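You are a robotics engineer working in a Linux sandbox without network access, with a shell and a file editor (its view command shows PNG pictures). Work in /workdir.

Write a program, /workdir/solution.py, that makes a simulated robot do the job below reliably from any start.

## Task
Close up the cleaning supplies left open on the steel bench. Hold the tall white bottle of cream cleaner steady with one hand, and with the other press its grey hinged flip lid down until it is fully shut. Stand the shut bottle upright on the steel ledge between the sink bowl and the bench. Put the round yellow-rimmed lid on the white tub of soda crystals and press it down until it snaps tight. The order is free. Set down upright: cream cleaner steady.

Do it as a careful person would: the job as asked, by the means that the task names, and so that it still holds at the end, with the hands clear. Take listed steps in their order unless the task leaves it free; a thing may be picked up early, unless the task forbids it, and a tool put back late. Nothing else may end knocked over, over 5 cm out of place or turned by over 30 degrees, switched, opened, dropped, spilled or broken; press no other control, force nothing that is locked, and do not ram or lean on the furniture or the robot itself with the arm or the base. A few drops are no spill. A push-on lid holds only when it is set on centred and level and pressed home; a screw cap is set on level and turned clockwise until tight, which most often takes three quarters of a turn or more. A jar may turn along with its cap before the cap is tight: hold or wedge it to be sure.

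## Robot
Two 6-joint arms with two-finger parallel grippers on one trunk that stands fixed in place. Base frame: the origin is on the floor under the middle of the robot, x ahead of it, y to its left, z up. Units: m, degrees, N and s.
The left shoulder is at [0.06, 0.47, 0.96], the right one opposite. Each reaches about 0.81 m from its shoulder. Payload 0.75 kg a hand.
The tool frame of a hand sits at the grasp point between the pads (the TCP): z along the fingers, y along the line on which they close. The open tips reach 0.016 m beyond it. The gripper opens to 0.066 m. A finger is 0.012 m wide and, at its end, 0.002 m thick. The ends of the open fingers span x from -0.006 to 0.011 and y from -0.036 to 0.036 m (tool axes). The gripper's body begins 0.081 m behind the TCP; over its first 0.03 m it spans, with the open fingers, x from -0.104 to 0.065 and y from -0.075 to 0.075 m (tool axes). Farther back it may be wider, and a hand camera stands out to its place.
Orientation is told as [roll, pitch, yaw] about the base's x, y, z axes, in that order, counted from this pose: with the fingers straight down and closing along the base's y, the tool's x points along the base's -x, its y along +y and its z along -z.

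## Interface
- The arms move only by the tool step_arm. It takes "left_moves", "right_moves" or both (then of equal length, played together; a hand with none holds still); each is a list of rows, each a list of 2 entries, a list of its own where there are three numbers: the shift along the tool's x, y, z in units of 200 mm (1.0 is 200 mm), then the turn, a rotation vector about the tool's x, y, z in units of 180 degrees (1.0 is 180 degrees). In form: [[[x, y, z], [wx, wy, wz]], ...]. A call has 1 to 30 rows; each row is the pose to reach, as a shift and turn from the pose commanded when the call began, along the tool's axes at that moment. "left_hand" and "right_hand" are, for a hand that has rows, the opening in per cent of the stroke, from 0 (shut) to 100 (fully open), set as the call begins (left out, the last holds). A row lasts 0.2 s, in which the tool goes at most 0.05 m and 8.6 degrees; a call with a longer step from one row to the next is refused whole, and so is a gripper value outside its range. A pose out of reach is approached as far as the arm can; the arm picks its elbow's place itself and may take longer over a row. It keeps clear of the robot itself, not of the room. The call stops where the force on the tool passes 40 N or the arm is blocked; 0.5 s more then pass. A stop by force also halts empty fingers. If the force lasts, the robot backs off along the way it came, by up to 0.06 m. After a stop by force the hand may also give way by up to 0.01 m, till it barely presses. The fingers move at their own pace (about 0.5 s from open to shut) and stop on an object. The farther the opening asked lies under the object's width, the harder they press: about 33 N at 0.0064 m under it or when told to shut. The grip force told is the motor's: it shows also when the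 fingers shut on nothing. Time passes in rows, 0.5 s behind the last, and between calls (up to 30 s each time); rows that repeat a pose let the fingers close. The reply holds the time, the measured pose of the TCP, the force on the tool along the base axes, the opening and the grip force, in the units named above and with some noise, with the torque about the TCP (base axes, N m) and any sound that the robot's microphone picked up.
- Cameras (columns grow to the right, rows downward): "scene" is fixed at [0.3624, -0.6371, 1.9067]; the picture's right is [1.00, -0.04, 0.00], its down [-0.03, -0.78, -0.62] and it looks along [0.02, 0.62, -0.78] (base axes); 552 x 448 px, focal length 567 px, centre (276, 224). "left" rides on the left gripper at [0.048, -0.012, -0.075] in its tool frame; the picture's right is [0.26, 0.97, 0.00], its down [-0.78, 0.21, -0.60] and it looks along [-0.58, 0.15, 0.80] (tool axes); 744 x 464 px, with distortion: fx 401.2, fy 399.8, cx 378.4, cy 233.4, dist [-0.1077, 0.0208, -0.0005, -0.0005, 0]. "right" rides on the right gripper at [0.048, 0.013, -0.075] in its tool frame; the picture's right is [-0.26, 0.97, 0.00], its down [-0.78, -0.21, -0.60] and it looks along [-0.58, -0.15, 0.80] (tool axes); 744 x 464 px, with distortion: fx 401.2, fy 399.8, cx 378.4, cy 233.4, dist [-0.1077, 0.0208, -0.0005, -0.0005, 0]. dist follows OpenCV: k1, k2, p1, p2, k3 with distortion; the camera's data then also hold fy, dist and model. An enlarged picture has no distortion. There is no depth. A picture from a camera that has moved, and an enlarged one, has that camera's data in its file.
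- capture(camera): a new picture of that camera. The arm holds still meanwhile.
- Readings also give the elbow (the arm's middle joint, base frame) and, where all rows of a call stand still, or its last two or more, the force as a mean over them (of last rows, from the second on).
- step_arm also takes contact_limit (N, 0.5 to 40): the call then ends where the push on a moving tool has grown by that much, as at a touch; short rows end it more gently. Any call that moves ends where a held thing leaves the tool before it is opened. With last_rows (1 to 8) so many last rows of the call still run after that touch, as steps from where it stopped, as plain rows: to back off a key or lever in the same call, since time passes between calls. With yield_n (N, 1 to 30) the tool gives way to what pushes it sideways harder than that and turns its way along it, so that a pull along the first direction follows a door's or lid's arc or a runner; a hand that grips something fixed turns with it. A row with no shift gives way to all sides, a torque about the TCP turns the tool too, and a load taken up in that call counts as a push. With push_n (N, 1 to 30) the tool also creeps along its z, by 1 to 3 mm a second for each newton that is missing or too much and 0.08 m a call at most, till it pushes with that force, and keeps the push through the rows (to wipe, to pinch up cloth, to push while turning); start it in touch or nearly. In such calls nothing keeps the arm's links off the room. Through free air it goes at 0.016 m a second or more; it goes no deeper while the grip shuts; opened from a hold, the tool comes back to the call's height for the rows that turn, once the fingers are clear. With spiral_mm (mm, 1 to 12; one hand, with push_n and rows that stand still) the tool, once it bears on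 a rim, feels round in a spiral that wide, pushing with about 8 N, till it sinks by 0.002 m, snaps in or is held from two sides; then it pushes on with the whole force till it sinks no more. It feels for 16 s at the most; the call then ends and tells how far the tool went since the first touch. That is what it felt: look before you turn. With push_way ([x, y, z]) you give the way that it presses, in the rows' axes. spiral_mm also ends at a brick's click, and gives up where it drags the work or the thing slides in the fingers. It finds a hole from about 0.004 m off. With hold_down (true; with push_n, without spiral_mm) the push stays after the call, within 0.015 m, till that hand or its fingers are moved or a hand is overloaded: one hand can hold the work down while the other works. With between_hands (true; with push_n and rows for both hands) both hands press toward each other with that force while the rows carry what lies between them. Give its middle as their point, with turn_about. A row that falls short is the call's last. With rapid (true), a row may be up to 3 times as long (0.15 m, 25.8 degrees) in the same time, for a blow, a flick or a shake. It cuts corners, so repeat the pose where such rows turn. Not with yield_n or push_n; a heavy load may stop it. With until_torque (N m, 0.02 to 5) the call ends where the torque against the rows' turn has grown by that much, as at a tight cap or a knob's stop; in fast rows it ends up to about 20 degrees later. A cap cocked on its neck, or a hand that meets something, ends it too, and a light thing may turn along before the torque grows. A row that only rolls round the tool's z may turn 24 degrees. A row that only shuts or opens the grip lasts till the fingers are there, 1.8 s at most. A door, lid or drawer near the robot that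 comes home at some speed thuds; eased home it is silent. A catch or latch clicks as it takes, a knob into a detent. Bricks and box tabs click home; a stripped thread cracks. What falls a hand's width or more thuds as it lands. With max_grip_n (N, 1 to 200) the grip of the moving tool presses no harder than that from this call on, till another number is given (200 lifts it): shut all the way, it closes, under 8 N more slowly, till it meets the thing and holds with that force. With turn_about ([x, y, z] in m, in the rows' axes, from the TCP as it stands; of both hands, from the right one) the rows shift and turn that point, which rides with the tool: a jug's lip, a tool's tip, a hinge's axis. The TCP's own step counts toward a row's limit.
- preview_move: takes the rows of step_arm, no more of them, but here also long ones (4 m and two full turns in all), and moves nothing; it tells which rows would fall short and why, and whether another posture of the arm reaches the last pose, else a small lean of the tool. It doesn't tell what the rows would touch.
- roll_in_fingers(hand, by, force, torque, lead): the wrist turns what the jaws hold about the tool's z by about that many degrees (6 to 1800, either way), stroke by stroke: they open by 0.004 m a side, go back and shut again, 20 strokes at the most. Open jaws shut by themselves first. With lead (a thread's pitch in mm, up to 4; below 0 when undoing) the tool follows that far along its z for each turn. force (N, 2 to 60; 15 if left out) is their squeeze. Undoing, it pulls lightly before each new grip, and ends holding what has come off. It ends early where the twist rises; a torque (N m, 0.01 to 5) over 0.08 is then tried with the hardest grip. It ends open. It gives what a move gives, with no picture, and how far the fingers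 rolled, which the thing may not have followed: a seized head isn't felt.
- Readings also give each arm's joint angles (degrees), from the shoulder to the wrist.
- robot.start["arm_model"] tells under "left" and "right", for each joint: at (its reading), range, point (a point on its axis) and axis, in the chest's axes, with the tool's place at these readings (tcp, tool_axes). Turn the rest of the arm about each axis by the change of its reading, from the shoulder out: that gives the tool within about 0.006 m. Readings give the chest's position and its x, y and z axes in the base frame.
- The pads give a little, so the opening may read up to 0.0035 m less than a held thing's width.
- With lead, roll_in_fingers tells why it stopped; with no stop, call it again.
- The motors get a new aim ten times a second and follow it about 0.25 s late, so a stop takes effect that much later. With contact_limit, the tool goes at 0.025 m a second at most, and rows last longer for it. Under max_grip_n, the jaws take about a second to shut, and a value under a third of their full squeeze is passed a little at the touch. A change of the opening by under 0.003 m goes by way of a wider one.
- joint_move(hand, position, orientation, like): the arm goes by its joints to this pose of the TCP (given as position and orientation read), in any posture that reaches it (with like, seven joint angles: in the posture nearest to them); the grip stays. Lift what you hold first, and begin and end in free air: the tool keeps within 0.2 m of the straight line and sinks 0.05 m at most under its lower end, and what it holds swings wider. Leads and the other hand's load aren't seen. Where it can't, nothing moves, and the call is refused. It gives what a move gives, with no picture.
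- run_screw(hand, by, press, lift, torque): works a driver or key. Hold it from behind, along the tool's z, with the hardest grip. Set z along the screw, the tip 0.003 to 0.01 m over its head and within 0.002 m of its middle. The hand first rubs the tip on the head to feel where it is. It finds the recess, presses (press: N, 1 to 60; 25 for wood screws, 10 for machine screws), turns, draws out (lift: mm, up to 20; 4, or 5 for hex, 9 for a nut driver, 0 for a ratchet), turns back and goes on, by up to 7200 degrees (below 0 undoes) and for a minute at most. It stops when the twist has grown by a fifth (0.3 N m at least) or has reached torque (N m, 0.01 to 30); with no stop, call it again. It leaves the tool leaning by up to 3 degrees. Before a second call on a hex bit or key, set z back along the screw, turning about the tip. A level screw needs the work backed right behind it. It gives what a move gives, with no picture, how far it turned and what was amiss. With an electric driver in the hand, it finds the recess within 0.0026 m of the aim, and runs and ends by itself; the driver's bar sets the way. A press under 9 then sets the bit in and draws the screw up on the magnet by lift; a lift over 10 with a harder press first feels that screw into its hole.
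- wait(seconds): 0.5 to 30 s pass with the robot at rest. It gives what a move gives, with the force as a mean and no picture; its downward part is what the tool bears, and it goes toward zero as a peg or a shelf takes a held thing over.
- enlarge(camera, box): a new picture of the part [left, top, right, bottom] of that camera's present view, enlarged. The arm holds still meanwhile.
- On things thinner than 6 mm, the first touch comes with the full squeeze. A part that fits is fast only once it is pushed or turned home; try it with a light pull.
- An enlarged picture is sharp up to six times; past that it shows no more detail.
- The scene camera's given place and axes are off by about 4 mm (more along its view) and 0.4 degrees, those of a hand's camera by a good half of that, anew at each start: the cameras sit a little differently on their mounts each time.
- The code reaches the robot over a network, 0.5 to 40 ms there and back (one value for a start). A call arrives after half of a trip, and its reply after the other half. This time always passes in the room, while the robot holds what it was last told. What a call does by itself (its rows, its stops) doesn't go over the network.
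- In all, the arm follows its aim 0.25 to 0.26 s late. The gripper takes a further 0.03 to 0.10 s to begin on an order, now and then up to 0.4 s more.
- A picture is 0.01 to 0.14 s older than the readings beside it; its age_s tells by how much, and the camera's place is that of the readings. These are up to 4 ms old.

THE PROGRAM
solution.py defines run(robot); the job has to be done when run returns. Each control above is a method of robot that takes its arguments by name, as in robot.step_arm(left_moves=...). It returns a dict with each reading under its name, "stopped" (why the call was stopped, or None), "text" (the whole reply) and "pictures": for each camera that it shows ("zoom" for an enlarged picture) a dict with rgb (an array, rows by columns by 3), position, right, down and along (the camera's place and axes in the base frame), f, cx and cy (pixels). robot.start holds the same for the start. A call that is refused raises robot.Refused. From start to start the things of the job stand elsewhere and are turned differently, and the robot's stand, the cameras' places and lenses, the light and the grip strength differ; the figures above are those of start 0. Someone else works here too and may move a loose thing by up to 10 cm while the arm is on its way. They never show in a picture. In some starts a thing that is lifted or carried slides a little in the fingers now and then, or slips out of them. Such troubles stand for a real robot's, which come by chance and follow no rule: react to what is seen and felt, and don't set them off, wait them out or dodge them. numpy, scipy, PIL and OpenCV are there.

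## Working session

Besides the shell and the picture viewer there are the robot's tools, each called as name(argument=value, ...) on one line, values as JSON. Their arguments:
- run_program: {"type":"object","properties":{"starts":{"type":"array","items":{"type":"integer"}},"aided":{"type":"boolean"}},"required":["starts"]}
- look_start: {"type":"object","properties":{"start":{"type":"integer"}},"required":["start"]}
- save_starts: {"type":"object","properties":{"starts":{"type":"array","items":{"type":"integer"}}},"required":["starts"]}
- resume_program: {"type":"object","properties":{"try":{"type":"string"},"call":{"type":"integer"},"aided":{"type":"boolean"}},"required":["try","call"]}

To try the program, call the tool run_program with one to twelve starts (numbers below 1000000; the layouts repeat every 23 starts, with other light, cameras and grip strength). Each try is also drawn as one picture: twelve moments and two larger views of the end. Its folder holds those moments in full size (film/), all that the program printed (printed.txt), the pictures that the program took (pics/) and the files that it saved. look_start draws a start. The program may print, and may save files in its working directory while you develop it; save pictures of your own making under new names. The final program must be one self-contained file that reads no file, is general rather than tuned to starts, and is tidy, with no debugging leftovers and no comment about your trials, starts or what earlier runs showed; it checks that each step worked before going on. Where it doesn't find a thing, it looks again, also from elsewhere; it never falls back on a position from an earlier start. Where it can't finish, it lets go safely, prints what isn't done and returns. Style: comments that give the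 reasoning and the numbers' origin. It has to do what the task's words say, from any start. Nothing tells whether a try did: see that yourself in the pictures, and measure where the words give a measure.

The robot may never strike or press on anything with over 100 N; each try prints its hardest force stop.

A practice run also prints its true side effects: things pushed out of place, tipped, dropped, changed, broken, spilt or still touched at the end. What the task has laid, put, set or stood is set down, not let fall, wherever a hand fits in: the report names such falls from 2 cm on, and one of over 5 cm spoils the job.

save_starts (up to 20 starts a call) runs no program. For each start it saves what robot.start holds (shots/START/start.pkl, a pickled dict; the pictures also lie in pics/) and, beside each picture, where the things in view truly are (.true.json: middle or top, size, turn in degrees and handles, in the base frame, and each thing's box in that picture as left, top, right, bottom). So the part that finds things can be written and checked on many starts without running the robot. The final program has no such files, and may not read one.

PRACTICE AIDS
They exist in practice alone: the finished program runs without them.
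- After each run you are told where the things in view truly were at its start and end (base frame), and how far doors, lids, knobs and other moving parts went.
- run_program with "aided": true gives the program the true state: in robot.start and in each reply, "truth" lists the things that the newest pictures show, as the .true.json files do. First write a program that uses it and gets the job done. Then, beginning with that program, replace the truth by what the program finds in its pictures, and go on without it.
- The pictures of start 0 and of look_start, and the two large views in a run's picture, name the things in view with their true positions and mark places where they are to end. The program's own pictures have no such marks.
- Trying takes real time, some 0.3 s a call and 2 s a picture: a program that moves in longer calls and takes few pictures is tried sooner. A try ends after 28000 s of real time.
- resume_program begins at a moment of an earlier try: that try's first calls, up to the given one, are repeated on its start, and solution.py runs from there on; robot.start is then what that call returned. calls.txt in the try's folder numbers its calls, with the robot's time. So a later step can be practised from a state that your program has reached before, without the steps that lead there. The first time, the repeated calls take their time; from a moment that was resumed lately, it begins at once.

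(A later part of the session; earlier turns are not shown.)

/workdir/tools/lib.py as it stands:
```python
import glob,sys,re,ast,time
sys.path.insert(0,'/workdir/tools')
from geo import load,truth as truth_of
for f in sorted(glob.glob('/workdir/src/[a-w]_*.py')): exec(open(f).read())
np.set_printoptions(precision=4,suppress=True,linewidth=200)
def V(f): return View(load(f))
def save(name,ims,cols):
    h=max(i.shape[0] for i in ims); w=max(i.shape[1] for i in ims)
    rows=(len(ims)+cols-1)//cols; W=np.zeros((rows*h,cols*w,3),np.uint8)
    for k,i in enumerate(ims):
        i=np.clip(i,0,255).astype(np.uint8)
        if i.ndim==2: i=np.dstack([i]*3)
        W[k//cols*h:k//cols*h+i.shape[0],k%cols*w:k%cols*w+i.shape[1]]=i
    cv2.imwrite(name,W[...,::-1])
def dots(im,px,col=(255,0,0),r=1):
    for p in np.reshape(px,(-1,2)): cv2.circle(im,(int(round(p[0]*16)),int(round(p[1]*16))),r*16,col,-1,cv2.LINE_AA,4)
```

run_program(starts=[3001,3002,3003,3004,3005,3006,3007,3008,3009,3010,3011,3012], aided=false)

```text
start 3001: the program ran to its end; ended at 171 s after 113 calls; force stops 0; side effects: none; picture: runs/067_start3001/film.png
truly, at the start (base frame, m): cream cleaner bottle middle [0.401, 0.042, 1.036], turned -23.0 degrees; cream cleaner flip lid middle [0.398, 0.054, 1.193], turned to 50.0 degrees (shut 0.0, open 165.0); sink ledge top [0.69, 0.195, 0.88], turned -90.0 degrees; soda crystals tub middle [0.46, -0.155, 0.942], turned -79.0 degrees; lid middle [0.47, -0.33, 0.893], turned -90.0 degrees
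truly, at the end (base frame, m): cream cleaner bottle middle [0.684, 0.196, 1.028], turned -3.0 degrees; cream cleaner flip lid middle [0.684, 0.196, 1.177], turned to -0.0 degrees (shut 0.0, open 165.0); soda crystals tub middle [0.464, -0.154, 0.942], turned -79.0 degrees
truly, parts that move: cream cleaner flip lid turns from 0 (shut) to 165 (open) degrees: 50 at the start, -0 to 50 on the way, -0 at the end; dish soap dispenser push pad slides from 0 (shut) to 12 (open) mm: -0 at the start, -0 to -0 on the way, -0 at the end; spray trigger turns from 0 (shut) to 20 (open) degrees: -0 at the start, -0 to -0 on the way, -0 at the end; tap spout turns from -55 (shut) to 55 (open) degrees: 0 at the start, 0 to 0 on the way, 0 at the end; glasswasher start button slides from 0 (shut) to 2 (open) mm: -0 at the start, -0 to -0 on the way, -0 at the end; glasswasher program dial turns from 0 (shut) to 240 (open) degrees: 0 at the start, 0 to 0 on the way, 0 at the end; top drawer slides from 0 (shut) to 420 (open) mm: 0 at the start, 0 to 0 on the way, 0 at the end
All done.

start 3002: the program ran to its end; ended at 204 s after 126 calls; force stops 0; side effects: none; picture: runs/067_start3002/film.png
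truly, at the start (base frame, m): cream cleaner bottle middle [0.275, -0.08, 1.036], turned 152.0 degrees; cream cleaner flip lid middle [0.277, -0.092, 1.193], turned to 50.0 degrees (shut 0.0, open 165.0); soda crystals tub middle [0.418, -0.121, 0.942], turned -100.0 degrees; lid middle [0.37, -0.28, 0.893], turned -90.0 degrees; teaspoon middle [0.53, -0.585, 0.895], turned -88.0 degrees; dish brush middle [0.578, -0.48, 0.908], turned 86.0 degrees
truly, at the end (base frame, m): cream cleaner bottle middle [0.601, 0.26, 1.028], turned -166.0 degrees; cream cleaner flip lid middle [0.6, 0.26, 1.177], turned to -0.0 degrees (shut 0.0, open 165.0); soda crystals tub middle [0.422, -0.119, 0.942], turned -100.0 degrees; teaspoon middle [0.53, -0.585, 0.895], turned -88.0 degrees; cereal bowl middle [0.585, -0.73, 0.922], turned -90.0 degrees
truly, parts that move: cream cleaner flip lid turns from 0 (shut) to 165 (open) degrees: 50 at the start, -0 to 50 on the way, -0 at the end; dish soap dispenser push pad slides from 0 (shut) to 12 (open) mm: -0 at the start, -0 to -0 on the way, -0 at the end; spray trigger turns from 0 (shut) to 20 (open) degrees: -0 at the start, -0 to -0 on the way, -0 at the end; tap lever turns from 0 (shut) to 38 (open) degrees: 0 at the start, 0 to 0 on the way, 0 at the end; tap spout turns from -55 (shut) to 55 (open) degrees: 0 at the start, 0 to 0 on the way, 0 at the end
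All done.

start 3003: the program ran to its end; ended at 206 s after 139 calls; force stops 0; side effects: none; picture: runs/067_start3003/film.png
truly, at the start (base frame, m): cream cleaner bottle middle [0.419, 0.114, 1.036], turned 131.0 degrees; cream cleaner flip lid middle [0.417, 0.102, 1.193], turned to 50.0 degrees (shut 0.0, open 165.0); sink ledge top [0.59, 0.295, 0.88], turned -90.0 degrees; soda crystals tub middle [0.372, -0.075, 0.942], turned 40.0 degrees; teaspoon middle [0.53, -0.535, 0.895], turned -88.0 degrees; lid middle [0.37, -0.23, 0.893], turned -90.0 degrees; dish brush middle [0.578, -0.43, 0.908], turned 86.0 degrees; cereal bowl middle [0.585, -0.68, 0.922], turned -90.0 degrees
truly, at the end (base frame, m): cream cleaner bottle middle [0.602, 0.295, 1.028], turned 157.0 degrees; cream cleaner flip lid middle [0.602, 0.295, 1.177], turned to -0.0 degrees (shut 0.0, open 165.0); soda crystals tub middle [0.373, -0.075, 0.942], turned 40.0 degrees; teaspoon middle [0.53, -0.535, 0.895], turned -88.0 degrees; cereal bowl middle [0.585, -0.68, 0.922], turned -90.0 degrees
truly, parts that move: cream cleaner flip lid turns from 0 (shut) to 165 (open) degrees: 50 at the start, -0 to 50 on the way, -0 at the end; dish soap dispenser push pad slides from 0 (shut) to 12 (open) mm: -0 at the start, -0 to -0 on the way, -0 at the end; spray trigger turns from 0 (shut) to 20 (open) degrees: -0 at the start, -0 to -0 on the way, -0 at the end; tap spout turns from -55 (shut) to 55 (open) degrees: 0 at the start, 0 to 0 on the way, 0 at the end; glasswasher program dial turns from 0 (shut) to 240 (open) degrees: 0 at the start, 0 to 0 on the way, 0 at the end; top drawer slides from 0 (shut) to 420 (open) mm: 0 at the start, 0 to 0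 on the way, 0 at the end
All done.

start 3004: the program ran to its end; ended at 174 s after 118 calls; force stops 0; side effects: none; picture: runs/067_start3004/film.png
truly, at the start (base frame, m): cream cleaner bottle middle [0.348, 0.087, 1.036], turned 91.0 degrees; cream cleaner flip lid middle [0.338, 0.079, 1.193], turned to 50.0 degrees (shut 0.0, open 165.0); sink ledge top [0.64, 0.245, 0.88], turned -90.0 degrees; soda crystals tub middle [0.471, -0.056, 0.942], turned -77.0 degrees; lid middle [0.42, -0.28, 0.893], turned -90.0 degrees; teaspoon middle [0.58, -0.585, 0.895], turned -88.0 degrees; dish brush middle [0.628, -0.48, 0.908], turned 86.0 degrees
truly, at the end (base frame, m): cream cleaner bottle middle [0.632, 0.226, 1.028], turned 124.0 degrees; cream cleaner flip lid middle [0.632, 0.227, 1.177], turned to -0.0 degrees (shut 0.0, open 165.0); soda crystals tub middle [0.474, -0.053, 0.942], turned -77.0 degrees; teaspoon middle [0.58, -0.585, 0.895], turned -88.0 degrees
truly, parts that move: cream cleaner flip lid turns from 0 (shut) to 165 (open) degrees: 50 at the start, -0 to 50 on the way, -0 at the end; dish soap dispenser push pad slides from 0 (shut) to 12 (open) mm: -0 at the start, -0 to -0 on the way, -0 at the end; spray trigger turns from 0 (shut) to 20 (open) degrees: -0 at the start, -0 to -0 on the way, -0 at the end; tap lever turns from 0 (shut) to 38 (open) degrees: 0 at the start, 0 to 0 on the way, 0 at the end; tap spout turns from -55 (shut) to 55 (open) degrees: 0 at the start, 0 to 0 on the way, 0 at the end; top drawer slides from 0 (shut) to 420 (open) mm: 0 at the start, 0 to 0 on the way, 0 at the end; glasswasher power button slides from 0 (shut) to 2 (open) mm: -0 at the start, -0 to -0 on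 the way, -0 at the end
All done.

start 3005: the program ran to its end; ended at 242 s after 170 calls; force stops 0; side effects: none; picture: runs/067_start3005/film.png
truly, at the start (base frame, m): cream cleaner bottle middle [0.389, 0.092, 1.036], turned -158.0 degrees; cream cleaner flip lid middle [0.4, 0.086, 1.193], turned to 50.0 degrees (shut 0.0, open 165.0); sink ledge top [0.64, 0.295, 0.88], turned -90.0 degrees; soda crystals tub middle [0.352, -0.087, 0.942], turned 79.0 degrees; lid middle [0.42, -0.23, 0.893], turned -90.0 degrees; teaspoon middle [0.58, -0.535, 0.895], turned -88.0 degrees; dish brush middle [0.628, -0.43, 0.908], turned 86.0 degrees
truly, at the end (base frame, m): cream cleaner bottle middle [0.652, 0.28, 1.028], turned -130.0 degrees; cream cleaner flip lid middle [0.651, 0.28, 1.177], turned to -0.0 degrees (shut 0.0, open 165.0); sink ledge top [0.64, 0.295, 0.88], turned -90.0 degrees; soda crystals tub middle [0.358, -0.086, 0.942], turned 79.0 degrees; teaspoon middle [0.58, -0.535, 0.895], turned -88.0 degrees
truly, parts that move: cream cleaner flip lid turns from 0 (shut) to 165 (open) degrees: 50 at the start, -0 to 50 on the way, -0 at the end; dish soap dispenser push pad slides from 0 (shut) to 12 (open) mm: -0 at the start, -0 to -0 on the way, -0 at the end; spray trigger turns from 0 (shut) to 20 (open) degrees: -0 at the start, -0 to -0 on the way, -0 at the end; tap spout turns from -55 (shut) to 55 (open) degrees: 0 at the start, 0 to 0 on the way, 0 at the end; glasswasher start button slides from 0 (shut) to 2 (open) mm: -0 at the start, -0 to -0 on the way, -0 at the end; glasswasher program dial turns from 0 (shut) to 240 (open) degrees: 0 at the start, 0 to 0 on the way, 0 at the end
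close_bottle: the bottle slipped out of the fingers
All done.

start 3006: the program ran to its end; ended at 200 s after 119 calls; force stops 0; side effects: none; picture: runs/067_start3006/film.png
truly, at the start (base frame, m): cream cleaner bottle middle [0.404, 0.059, 1.036], turned 3.0 degrees; cream cleaner flip lid middle [0.396, 0.068, 1.193], turned to 50.0 degrees (shut 0.0, open 165.0); sink ledge top [0.59, 0.295, 0.88], turned -90.0 degrees; soda crystals tub middle [0.39, -0.053, 0.942], turned 162.0 degrees; teaspoon middle [0.53, -0.535, 0.895], turned -88.0 degrees; lid middle [0.37, -0.23, 0.893], turned -90.0 degrees; dish brush middle [0.578, -0.43, 0.908], turned 86.0 degrees; cereal bowl middle [0.585, -0.68, 0.922], turned -90.0 degrees
truly, at the end (base frame, m): cream cleaner bottle middle [0.597, 0.296, 1.028], turned 38.0 degrees; cream cleaner flip lid middle [0.598, 0.296, 1.177], turned to -0.0 degrees (shut 0.0, open 165.0); sink ledge top [0.59, 0.295, 0.88], turned -90.0 degrees; soda crystals tub middle [0.391, -0.052, 0.942], turned 162.0 degrees; teaspoon middle [0.53, -0.535, 0.895], turned -88.0 degrees; cereal bowl middle [0.585, -0.68, 0.922], turned -90.0 degrees
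truly, parts that move: cream cleaner flip lid turns from 0 (shut) to 165 (open) degrees: 50 at the start, -0 to 50 on the way, -0 at the end; dish soap dispenser push pad slides from 0 (shut) to 12 (open) mm: -0 at the start, -0 to -0 on the way, -0 at the end; spray trigger turns from 0 (shut) to 20 (open) degrees: -0 at the start, -0 to -0 on the way, -0 at the end; tap spout turns from -55 (shut) to 55 (open) degrees: 0 at the start, 0 to 0 on the way, 0 at the end; glasswasher program dial turns from 0 (shut) to 240 (open) degrees: 0 at the start, 0 to 0 on the way, 0 at the end; top drawer slides from 0 (shut) to 420 (open) mm: 0 at the start, 0 to 0 on the way, 0 at the end
All done.

start 3007: the program ran to its end; ended at 193 s after 118 calls; force stops 0; side effects: none; picture: runs/067_start3007/film.png
truly, at the start (base frame, m): cream cleaner bottle middle [0.432, -0.069, 1.036], turned 80.0 degrees; cream cleaner flip lid middle [0.421, -0.075, 1.193], turned to 50.0 degrees (shut 0.0, open 165.0); sink ledge top [0.69, 0.195, 0.88], turned -90.0 degrees; soda crystals tub middle [0.471, -0.201, 0.942], turned 88.0 degrees; lid middle [0.47, -0.33, 0.893], turned -90.0 degrees
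truly, at the end (base frame, m): cream cleaner bottle middle [0.677, 0.184, 1.028], turned 111.0 degrees; cream cleaner flip lid middle [0.677, 0.184, 1.177], turned to -0.0 degrees (shut 0.0, open 165.0); soda crystals tub middle [0.474, -0.2, 0.942], turned 88.0 degrees; folding stool middle [0.099, 0.612, 0.518], turned -90.0 degrees
truly, parts that move: cream cleaner flip lid turns from 0 (shut) to 165 (open) degrees: 50 at the start, -0 to 50 on the way, -0 at the end; dish soap dispenser push pad slides from 0 (shut) to 12 (open) mm: -0 at the start, -0 to -0 on the way, -0 at the end; spray trigger turns from 0 (shut) to 20 (open) degrees: -0 at the start, -0 to -0 on the way, -0 at the end; tap lever turns from 0 (shut) to 38 (open) degrees: 0 at the start, 0 to 0 on the way, 0 at the end; tap spout turns from -55 (shut) to 55 (open) degrees: 0 at the start, 0 to 0 on the way, 0 at the end; glasswasher start button slides from 0 (shut) to 2 (open) mm: -0 at the start, -0 to -0 on the way, -0 at the end; glasswasher program dial turns from 0 (shut) to 240 (open) degrees: 0 at the start, 0 to 0 on the way, 0 at the end
All done.

start 3008: the program ran to its end; ended at 260 s after 140 calls; force stops 0; side effects: none; picture: runs/067_start3008/film.png
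truly, at the start (base frame, m): cream cleaner bottle middle [0.49, 0.076, 1.036], turned -2.0 degrees; cream cleaner flip lid middle [0.483, 0.086, 1.193], turned to 50.0 degrees (shut 0.0, open 165.0); sink ledge top [0.59, 0.245, 0.88], turned -90.0 degrees; soda crystals tub middle [0.362, -0.144, 0.942], turned 5.0 degrees; lid middle [0.37, -0.28, 0.893], turned -90.0 degrees; teaspoon middle [0.53, -0.585, 0.895], turned -88.0 degrees; dish brush middle [0.578, -0.48, 0.908], turned 86.0 degrees
truly, at the end (base frame, m): cream cleaner bottle middle [0.583, 0.257, 1.028], turned 6.0 degrees; cream cleaner flip lid middle [0.583, 0.256, 1.177], turned to -0.0 degrees (shut 0.0, open 165.0); sink ledge top [0.59, 0.245, 0.88], turned -90.0 degrees; soda crystals tub middle [0.362, -0.143, 0.942], turned 5.0 degrees; cereal bowl middle [0.585, -0.73, 0.922], turned -90.0 degrees; folding stool middle [-0.001, 0.662, 0.518], turned -90.0 degrees
truly, parts that move: cream cleaner flip lid turns from 0 (shut) to 165 (open) degrees: 50 at the start, -0 to 50 on the way, -0 at the end; dish soap dispenser push pad slides from 0 (shut) to 12 (open) mm: -0 at the start, -0 to -0 on the way, -0 at the end; spray trigger turns from 0 (shut) to 20 (open) degrees: -0 at the start, -0 to -0 on the way, -0 at the end; tap lever turns from 0 (shut) to 38 (open) degrees: 0 at the start, 0 to 0 on the way, 0 at the end; tap spout turns from -55 (shut) to 55 (open) degrees: 0 at the start, 0 to 0 on the way, 0 at the end
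All done.

start 3009: the program ran to its end; ended at 203 s after 139 calls; force stops 0; side effects: none; picture: runs/067_start3009/film.png
truly, at the start (base frame, m): cream cleaner bottle middle [0.513, 0.085, 1.036], turned 54.0 degrees; cream cleaner flip lid middle [0.501, 0.085, 1.193], turned to 50.0 degrees (shut 0.0, open 165.0); sink ledge top [0.64, 0.245, 0.88], turned -90.0 degrees; soda crystals tub middle [0.387, -0.108, 0.942], turned 132.0 degrees; lid middle [0.42, -0.28, 0.893], turned -90.0 degrees; teaspoon middle [0.58, -0.585, 0.895], turned -88.0 degrees; dish brush middle [0.628, -0.48, 0.908], turned 86.0 degrees
truly, at the end (base frame, m): cream cleaner bottle middle [0.633, 0.233, 1.028], turned 69.0 degrees; cream cleaner flip lid middle [0.634, 0.233, 1.177], turned to -0.0 degrees (shut 0.0, open 165.0); soda crystals tub middle [0.389, -0.108, 0.942], turned 132.0 degrees; teaspoon middle [0.58, -0.585, 0.895], turned -88.0 degrees
truly, parts that move: cream cleaner flip lid turns from 0 (shut) to 165 (open) degrees: 50 at the start, -0 to 50 on the way, -0 at the end; dish soap dispenser push pad slides from 0 (shut) to 12 (open) mm: -0 at the start, -0 to -0 on the way, -0 at the end; tap lever turns from 0 (shut) to 38 (open) degrees: 0 at the start, 0 to 0 on the way, 0 at the end; tap spout turns from -55 (shut) to 55 (open) degrees: 0 at the start, 0 to 0 on the way, 0 at the end; spray trigger turns from 0 (shut) to 20 (open) degrees: -0 at the start, -0 to -0 on the way, -0 at the end; glasswasher start button slides from 0 (shut) to 2 (open) mm: -0 at the start, -0 to -0 on the way, -0 at the end; glasswasher program dial turns from 0 (shut) to 240 (open) degrees: 0 at the start, 0 to 0 on the way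, 0 at the end; glasswasher power button slides from 0 (shut) to 2 (open) mm: -0 at the start, -0 to -0 on the way, -0 at the end
All done.

start 3010: the program ran to its end; ended at 213 s after 126 calls; force stops 0; side effects: none; picture: runs/067_start3010/film.png
truly, at the start (base frame, m): cream cleaner bottle middle [0.375, -0.027, 1.036], turned -87.0 degrees; cream cleaner flip lid middle [0.384, -0.019, 1.193], turned to 50.0 degrees (shut 0.0, open 165.0); sink ledge top [0.64, 0.295, 0.88], turned -90.0 degrees; soda crystals tub middle [0.48, -0.08, 0.942], turned -87.0 degrees; lid middle [0.42, -0.23, 0.893], turned -90.0 degrees; teaspoon middle [0.58, -0.535, 0.895], turned -88.0 degrees; dish brush middle [0.628, -0.43, 0.908], turned 86.0 degrees
truly, at the end (base frame, m): cream cleaner bottle middle [0.634, 0.275, 1.028], turned -45.0 degrees; cream cleaner flip lid middle [0.634, 0.274, 1.177], turned to -0.0 degrees (shut 0.0, open 165.0); soda crystals tub middle [0.483, -0.078, 0.942], turned -87.0 degrees; teaspoon middle [0.58, -0.535, 0.895], turned -88.0 degrees
truly, parts that move: cream cleaner flip lid turns from 0 (shut) to 165 (open) degrees: 50 at the start, -0 to 50 on the way, -0 at the end; dish soap dispenser push pad slides from 0 (shut) to 12 (open) mm: -0 at the start, -0 to -0 on the way, -0 at the end; spray trigger turns from 0 (shut) to 20 (open) degrees: -0 at the start, -0 to -0 on the way, -0 at the end; tap spout turns from -55 (shut) to 55 (open) degrees: 0 at the start, 0 to 0 on the way, 0 at the end; glasswasher program dial turns from 0 (shut) to 240 (open) degrees: 0 at the start, 0 to 0 on the way, 0 at the end; top drawer slides from 0 (shut) to 420 (open) mm: 0 at the start, 0 to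 0 on the way, 0 at the end; glasswasher power button slides from 0 (shut) to 2 (open) mm: -0 at the start, -0 to -0 on the way, -0 at the end
All done.

start 3011: the program ran to its end; ended at 200 s after 125 calls; force stops 0; side effects: none; picture: runs/067_start3011/film.png
truly, at the start (base frame, m): cream cleaner bottle middle [0.35, -0.001, 1.036], turned -113.0 degrees; cream cleaner flip lid middle [0.362, 0.002, 1.193], turned to 50.0 degrees (shut 0.0, open 165.0); sink ledge top [0.64, 0.195, 0.88], turned -90.0 degrees; soda crystals tub middle [0.422, -0.179, 0.942], turned 169.0 degrees; lid middle [0.42, -0.33, 0.893], turned -90.0 degrees; dish brush middle [0.628, -0.53, 0.908], turned 86.0 degrees; teaspoon middle [0.58, -0.635, 0.895], turned -88.0 degrees
truly, at the end (base frame, m): cream cleaner bottle middle [0.652, 0.184, 1.028], turned -81.0 degrees; cream cleaner flip lid middle [0.652, 0.183, 1.177], turned to -0.0 degrees (shut 0.0, open 165.0); soda crystals tub middle [0.422, -0.179, 0.942], turned 169.0 degrees; folding stool middle [0.049, 0.612, 0.518], turned -90.0 degrees
truly, parts that move: cream cleaner flip lid turns from 0 (shut) to 165 (open) degrees: 50 at the start, -0 to 50 on the way, -0 at the end; spray trigger turns from 0 (shut) to 20 (open) degrees: -0 at the start, -0 to -0 on the way, -0 at the end; tap spout turns from -55 (shut) to 55 (open) degrees: 0 at the start, 0 to 0 on the way, 0 at the end; dish soap dispenser push pad slides from 0 (shut) to 12 (open) mm: -0 at the start, -0 to -0 on the way, -0 at the end
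All done.

start 3012: the program ran to its end; ended at 214 s after 142 calls; force stops 0; side effects: none; picture: runs/067_start3012/film.png
truly, at the start (base frame, m): cream cleaner bottle middle [0.533, 0.014, 1.036], turned -171.0 degrees; cream cleaner flip lid middle [0.542, 0.006, 1.193], turned to 50.0 degrees (shut 0.0, open 165.0); sink ledge top [0.64, 0.195, 0.88], turned -90.0 degrees; soda crystals tub middle [0.393, -0.126, 0.942], turned 25.0 degrees; lid middle [0.42, -0.33, 0.893], turned -90.0 degrees; dish brush middle [0.628, -0.53, 0.908], turned 86.0 degrees; teaspoon middle [0.58, -0.635, 0.895], turned -88.0 degrees
truly, at the end (base frame, m): cream cleaner bottle middle [0.629, 0.185, 1.028], turned -144.0 degrees; cream cleaner flip lid middle [0.629, 0.185, 1.177], turned to -0.0 degrees (shut 0.0, open 165.0); soda crystals tub middle [0.395, -0.125, 0.942], turned 25.0 degrees; teaspoon middle [0.58, -0.635, 0.895], turned -88.0 degrees
truly, parts that move: cream cleaner flip lid turns from 0 (shut) to 165 (open) degrees: 50 at the start, -0 to 50 on the way, -0 at the end; dish soap dispenser push pad slides from 0 (shut) to 12 (open) mm: -0 at the start, -0 to -0 on the way, -0 at the end; spray trigger turns from 0 (shut) to 20 (open) degrees: -0 at the start, -0 to -0 on the way, -0 at the end; tap spout turns from -55 (shut) to 55 (open) degrees: 0 at the start, 0 to 0 on the way, 0 at the end; top drawer slides from 0 (shut) to 420 (open) mm: 0 at the start, 0 to 0 on the way, 0 at the end
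All done.
```

```bash
cd /workdir && OMP_NUM_THREADS=1 python tools/snapcheck.py 067; cat tools/snapcheck.py | head -60; ls runs/067_start3001
```

```text
067_start3001 tilt before/after [0.1 0.1] dz mm -1.4 across-sight -1.4 All done.
067_start3002 tilt before/after [0.3 0.3] dz mm -1.3 across-sight 0.4 All done.
067_start3003 tilt before/after [0.6 0.6] dz mm -1.3 across-sight -1.7 All done.
067_start3004 tilt before/after [0.1 0.1] dz mm -1.2 across-sight -3.9 All done.
067_start3005 tilt before/after [0.1 0.1] dz mm -1.1 across-sight -2.7 All done.
067_start3006 tilt before/after [0.3 0.3] dz mm -1.2 across-sight -1.8 All done.
067_start3007 tilt before/after [0.3 0.3] dz mm -1.2 across-sight -1.0 All done.
067_start3008 tilt before/after [0.4 0.4] dz mm -1.2 across-sight -1.4 All done.
067_start3009 tilt before/after [0.3 0.3] dz mm -1.2 across-sight -1.4 All done.
067_start3010 tilt before/after [0.4 0.4] dz mm -1.3 across-sight -1.7 All done.
067_start3011 tilt before/after [0.1 0.1] dz mm -1.2 across-sight -0.2 All done.
067_start3012 tilt before/after [0.3 0.3] dz mm -0.9 across-sight -1.7 All done.
"""Lid in the last two zooms of each run: how far it sank in the last press, its tilt; montage of the last zooms."""
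exec(open('/workdir/tools/lib.py').read())
import os
def log(*a): pass
ims=[]
for pat in sys.argv[1:]:
  for d in sorted(glob.glob(f'/workdir/runs/{pat}_*')):
    files=sorted(glob.glob(d+'/pics/*_zoom.png'),key=lambda f:int(os.path.basename(f).split('_')[0]))
    L=[]
    for f in files[::-1]:
        v=V(f); l=find_lid(v,1.0,UP,0.2)
        if l is not None and (not L or int(os.path.basename(f).split('_')[0])<L[-1][2]-3): L.append((v,l,int(os.path.basename(f).split('_')[0])))
        if len(L)==2: break
    (v,a,_),(_,b,_)=L
    # the sink as seen across the line of sight, which is far finer than the depth
    r=unit(a[0]-v.eye); up=UP-r*r[2]; sank=(a[0]-b[0])@up/(up@up)
    print(os.path.basename(d),'tilt before/after',np.degrees(np.arccos([b[1][2],a[1][2]])).round(1),'dz mm',round(1000*(a[0]-b[0])[2],1),'across-sight',round(1000*sank,1),open(d+'/printed.txt').read().strip().splitlines()[-1])
    im=cv2.resize(v.rgb,(300,300),interpolation=cv2.INTER_AREA); cv2.putText(im,d.split('start')[1],(4,20),0,0.7,(255,255,0),2); ims.append(im)
save('/workdir/view/snap.png',ims,4)
calls.txt
film
film.png
pics
printed.txt
solution.py
```

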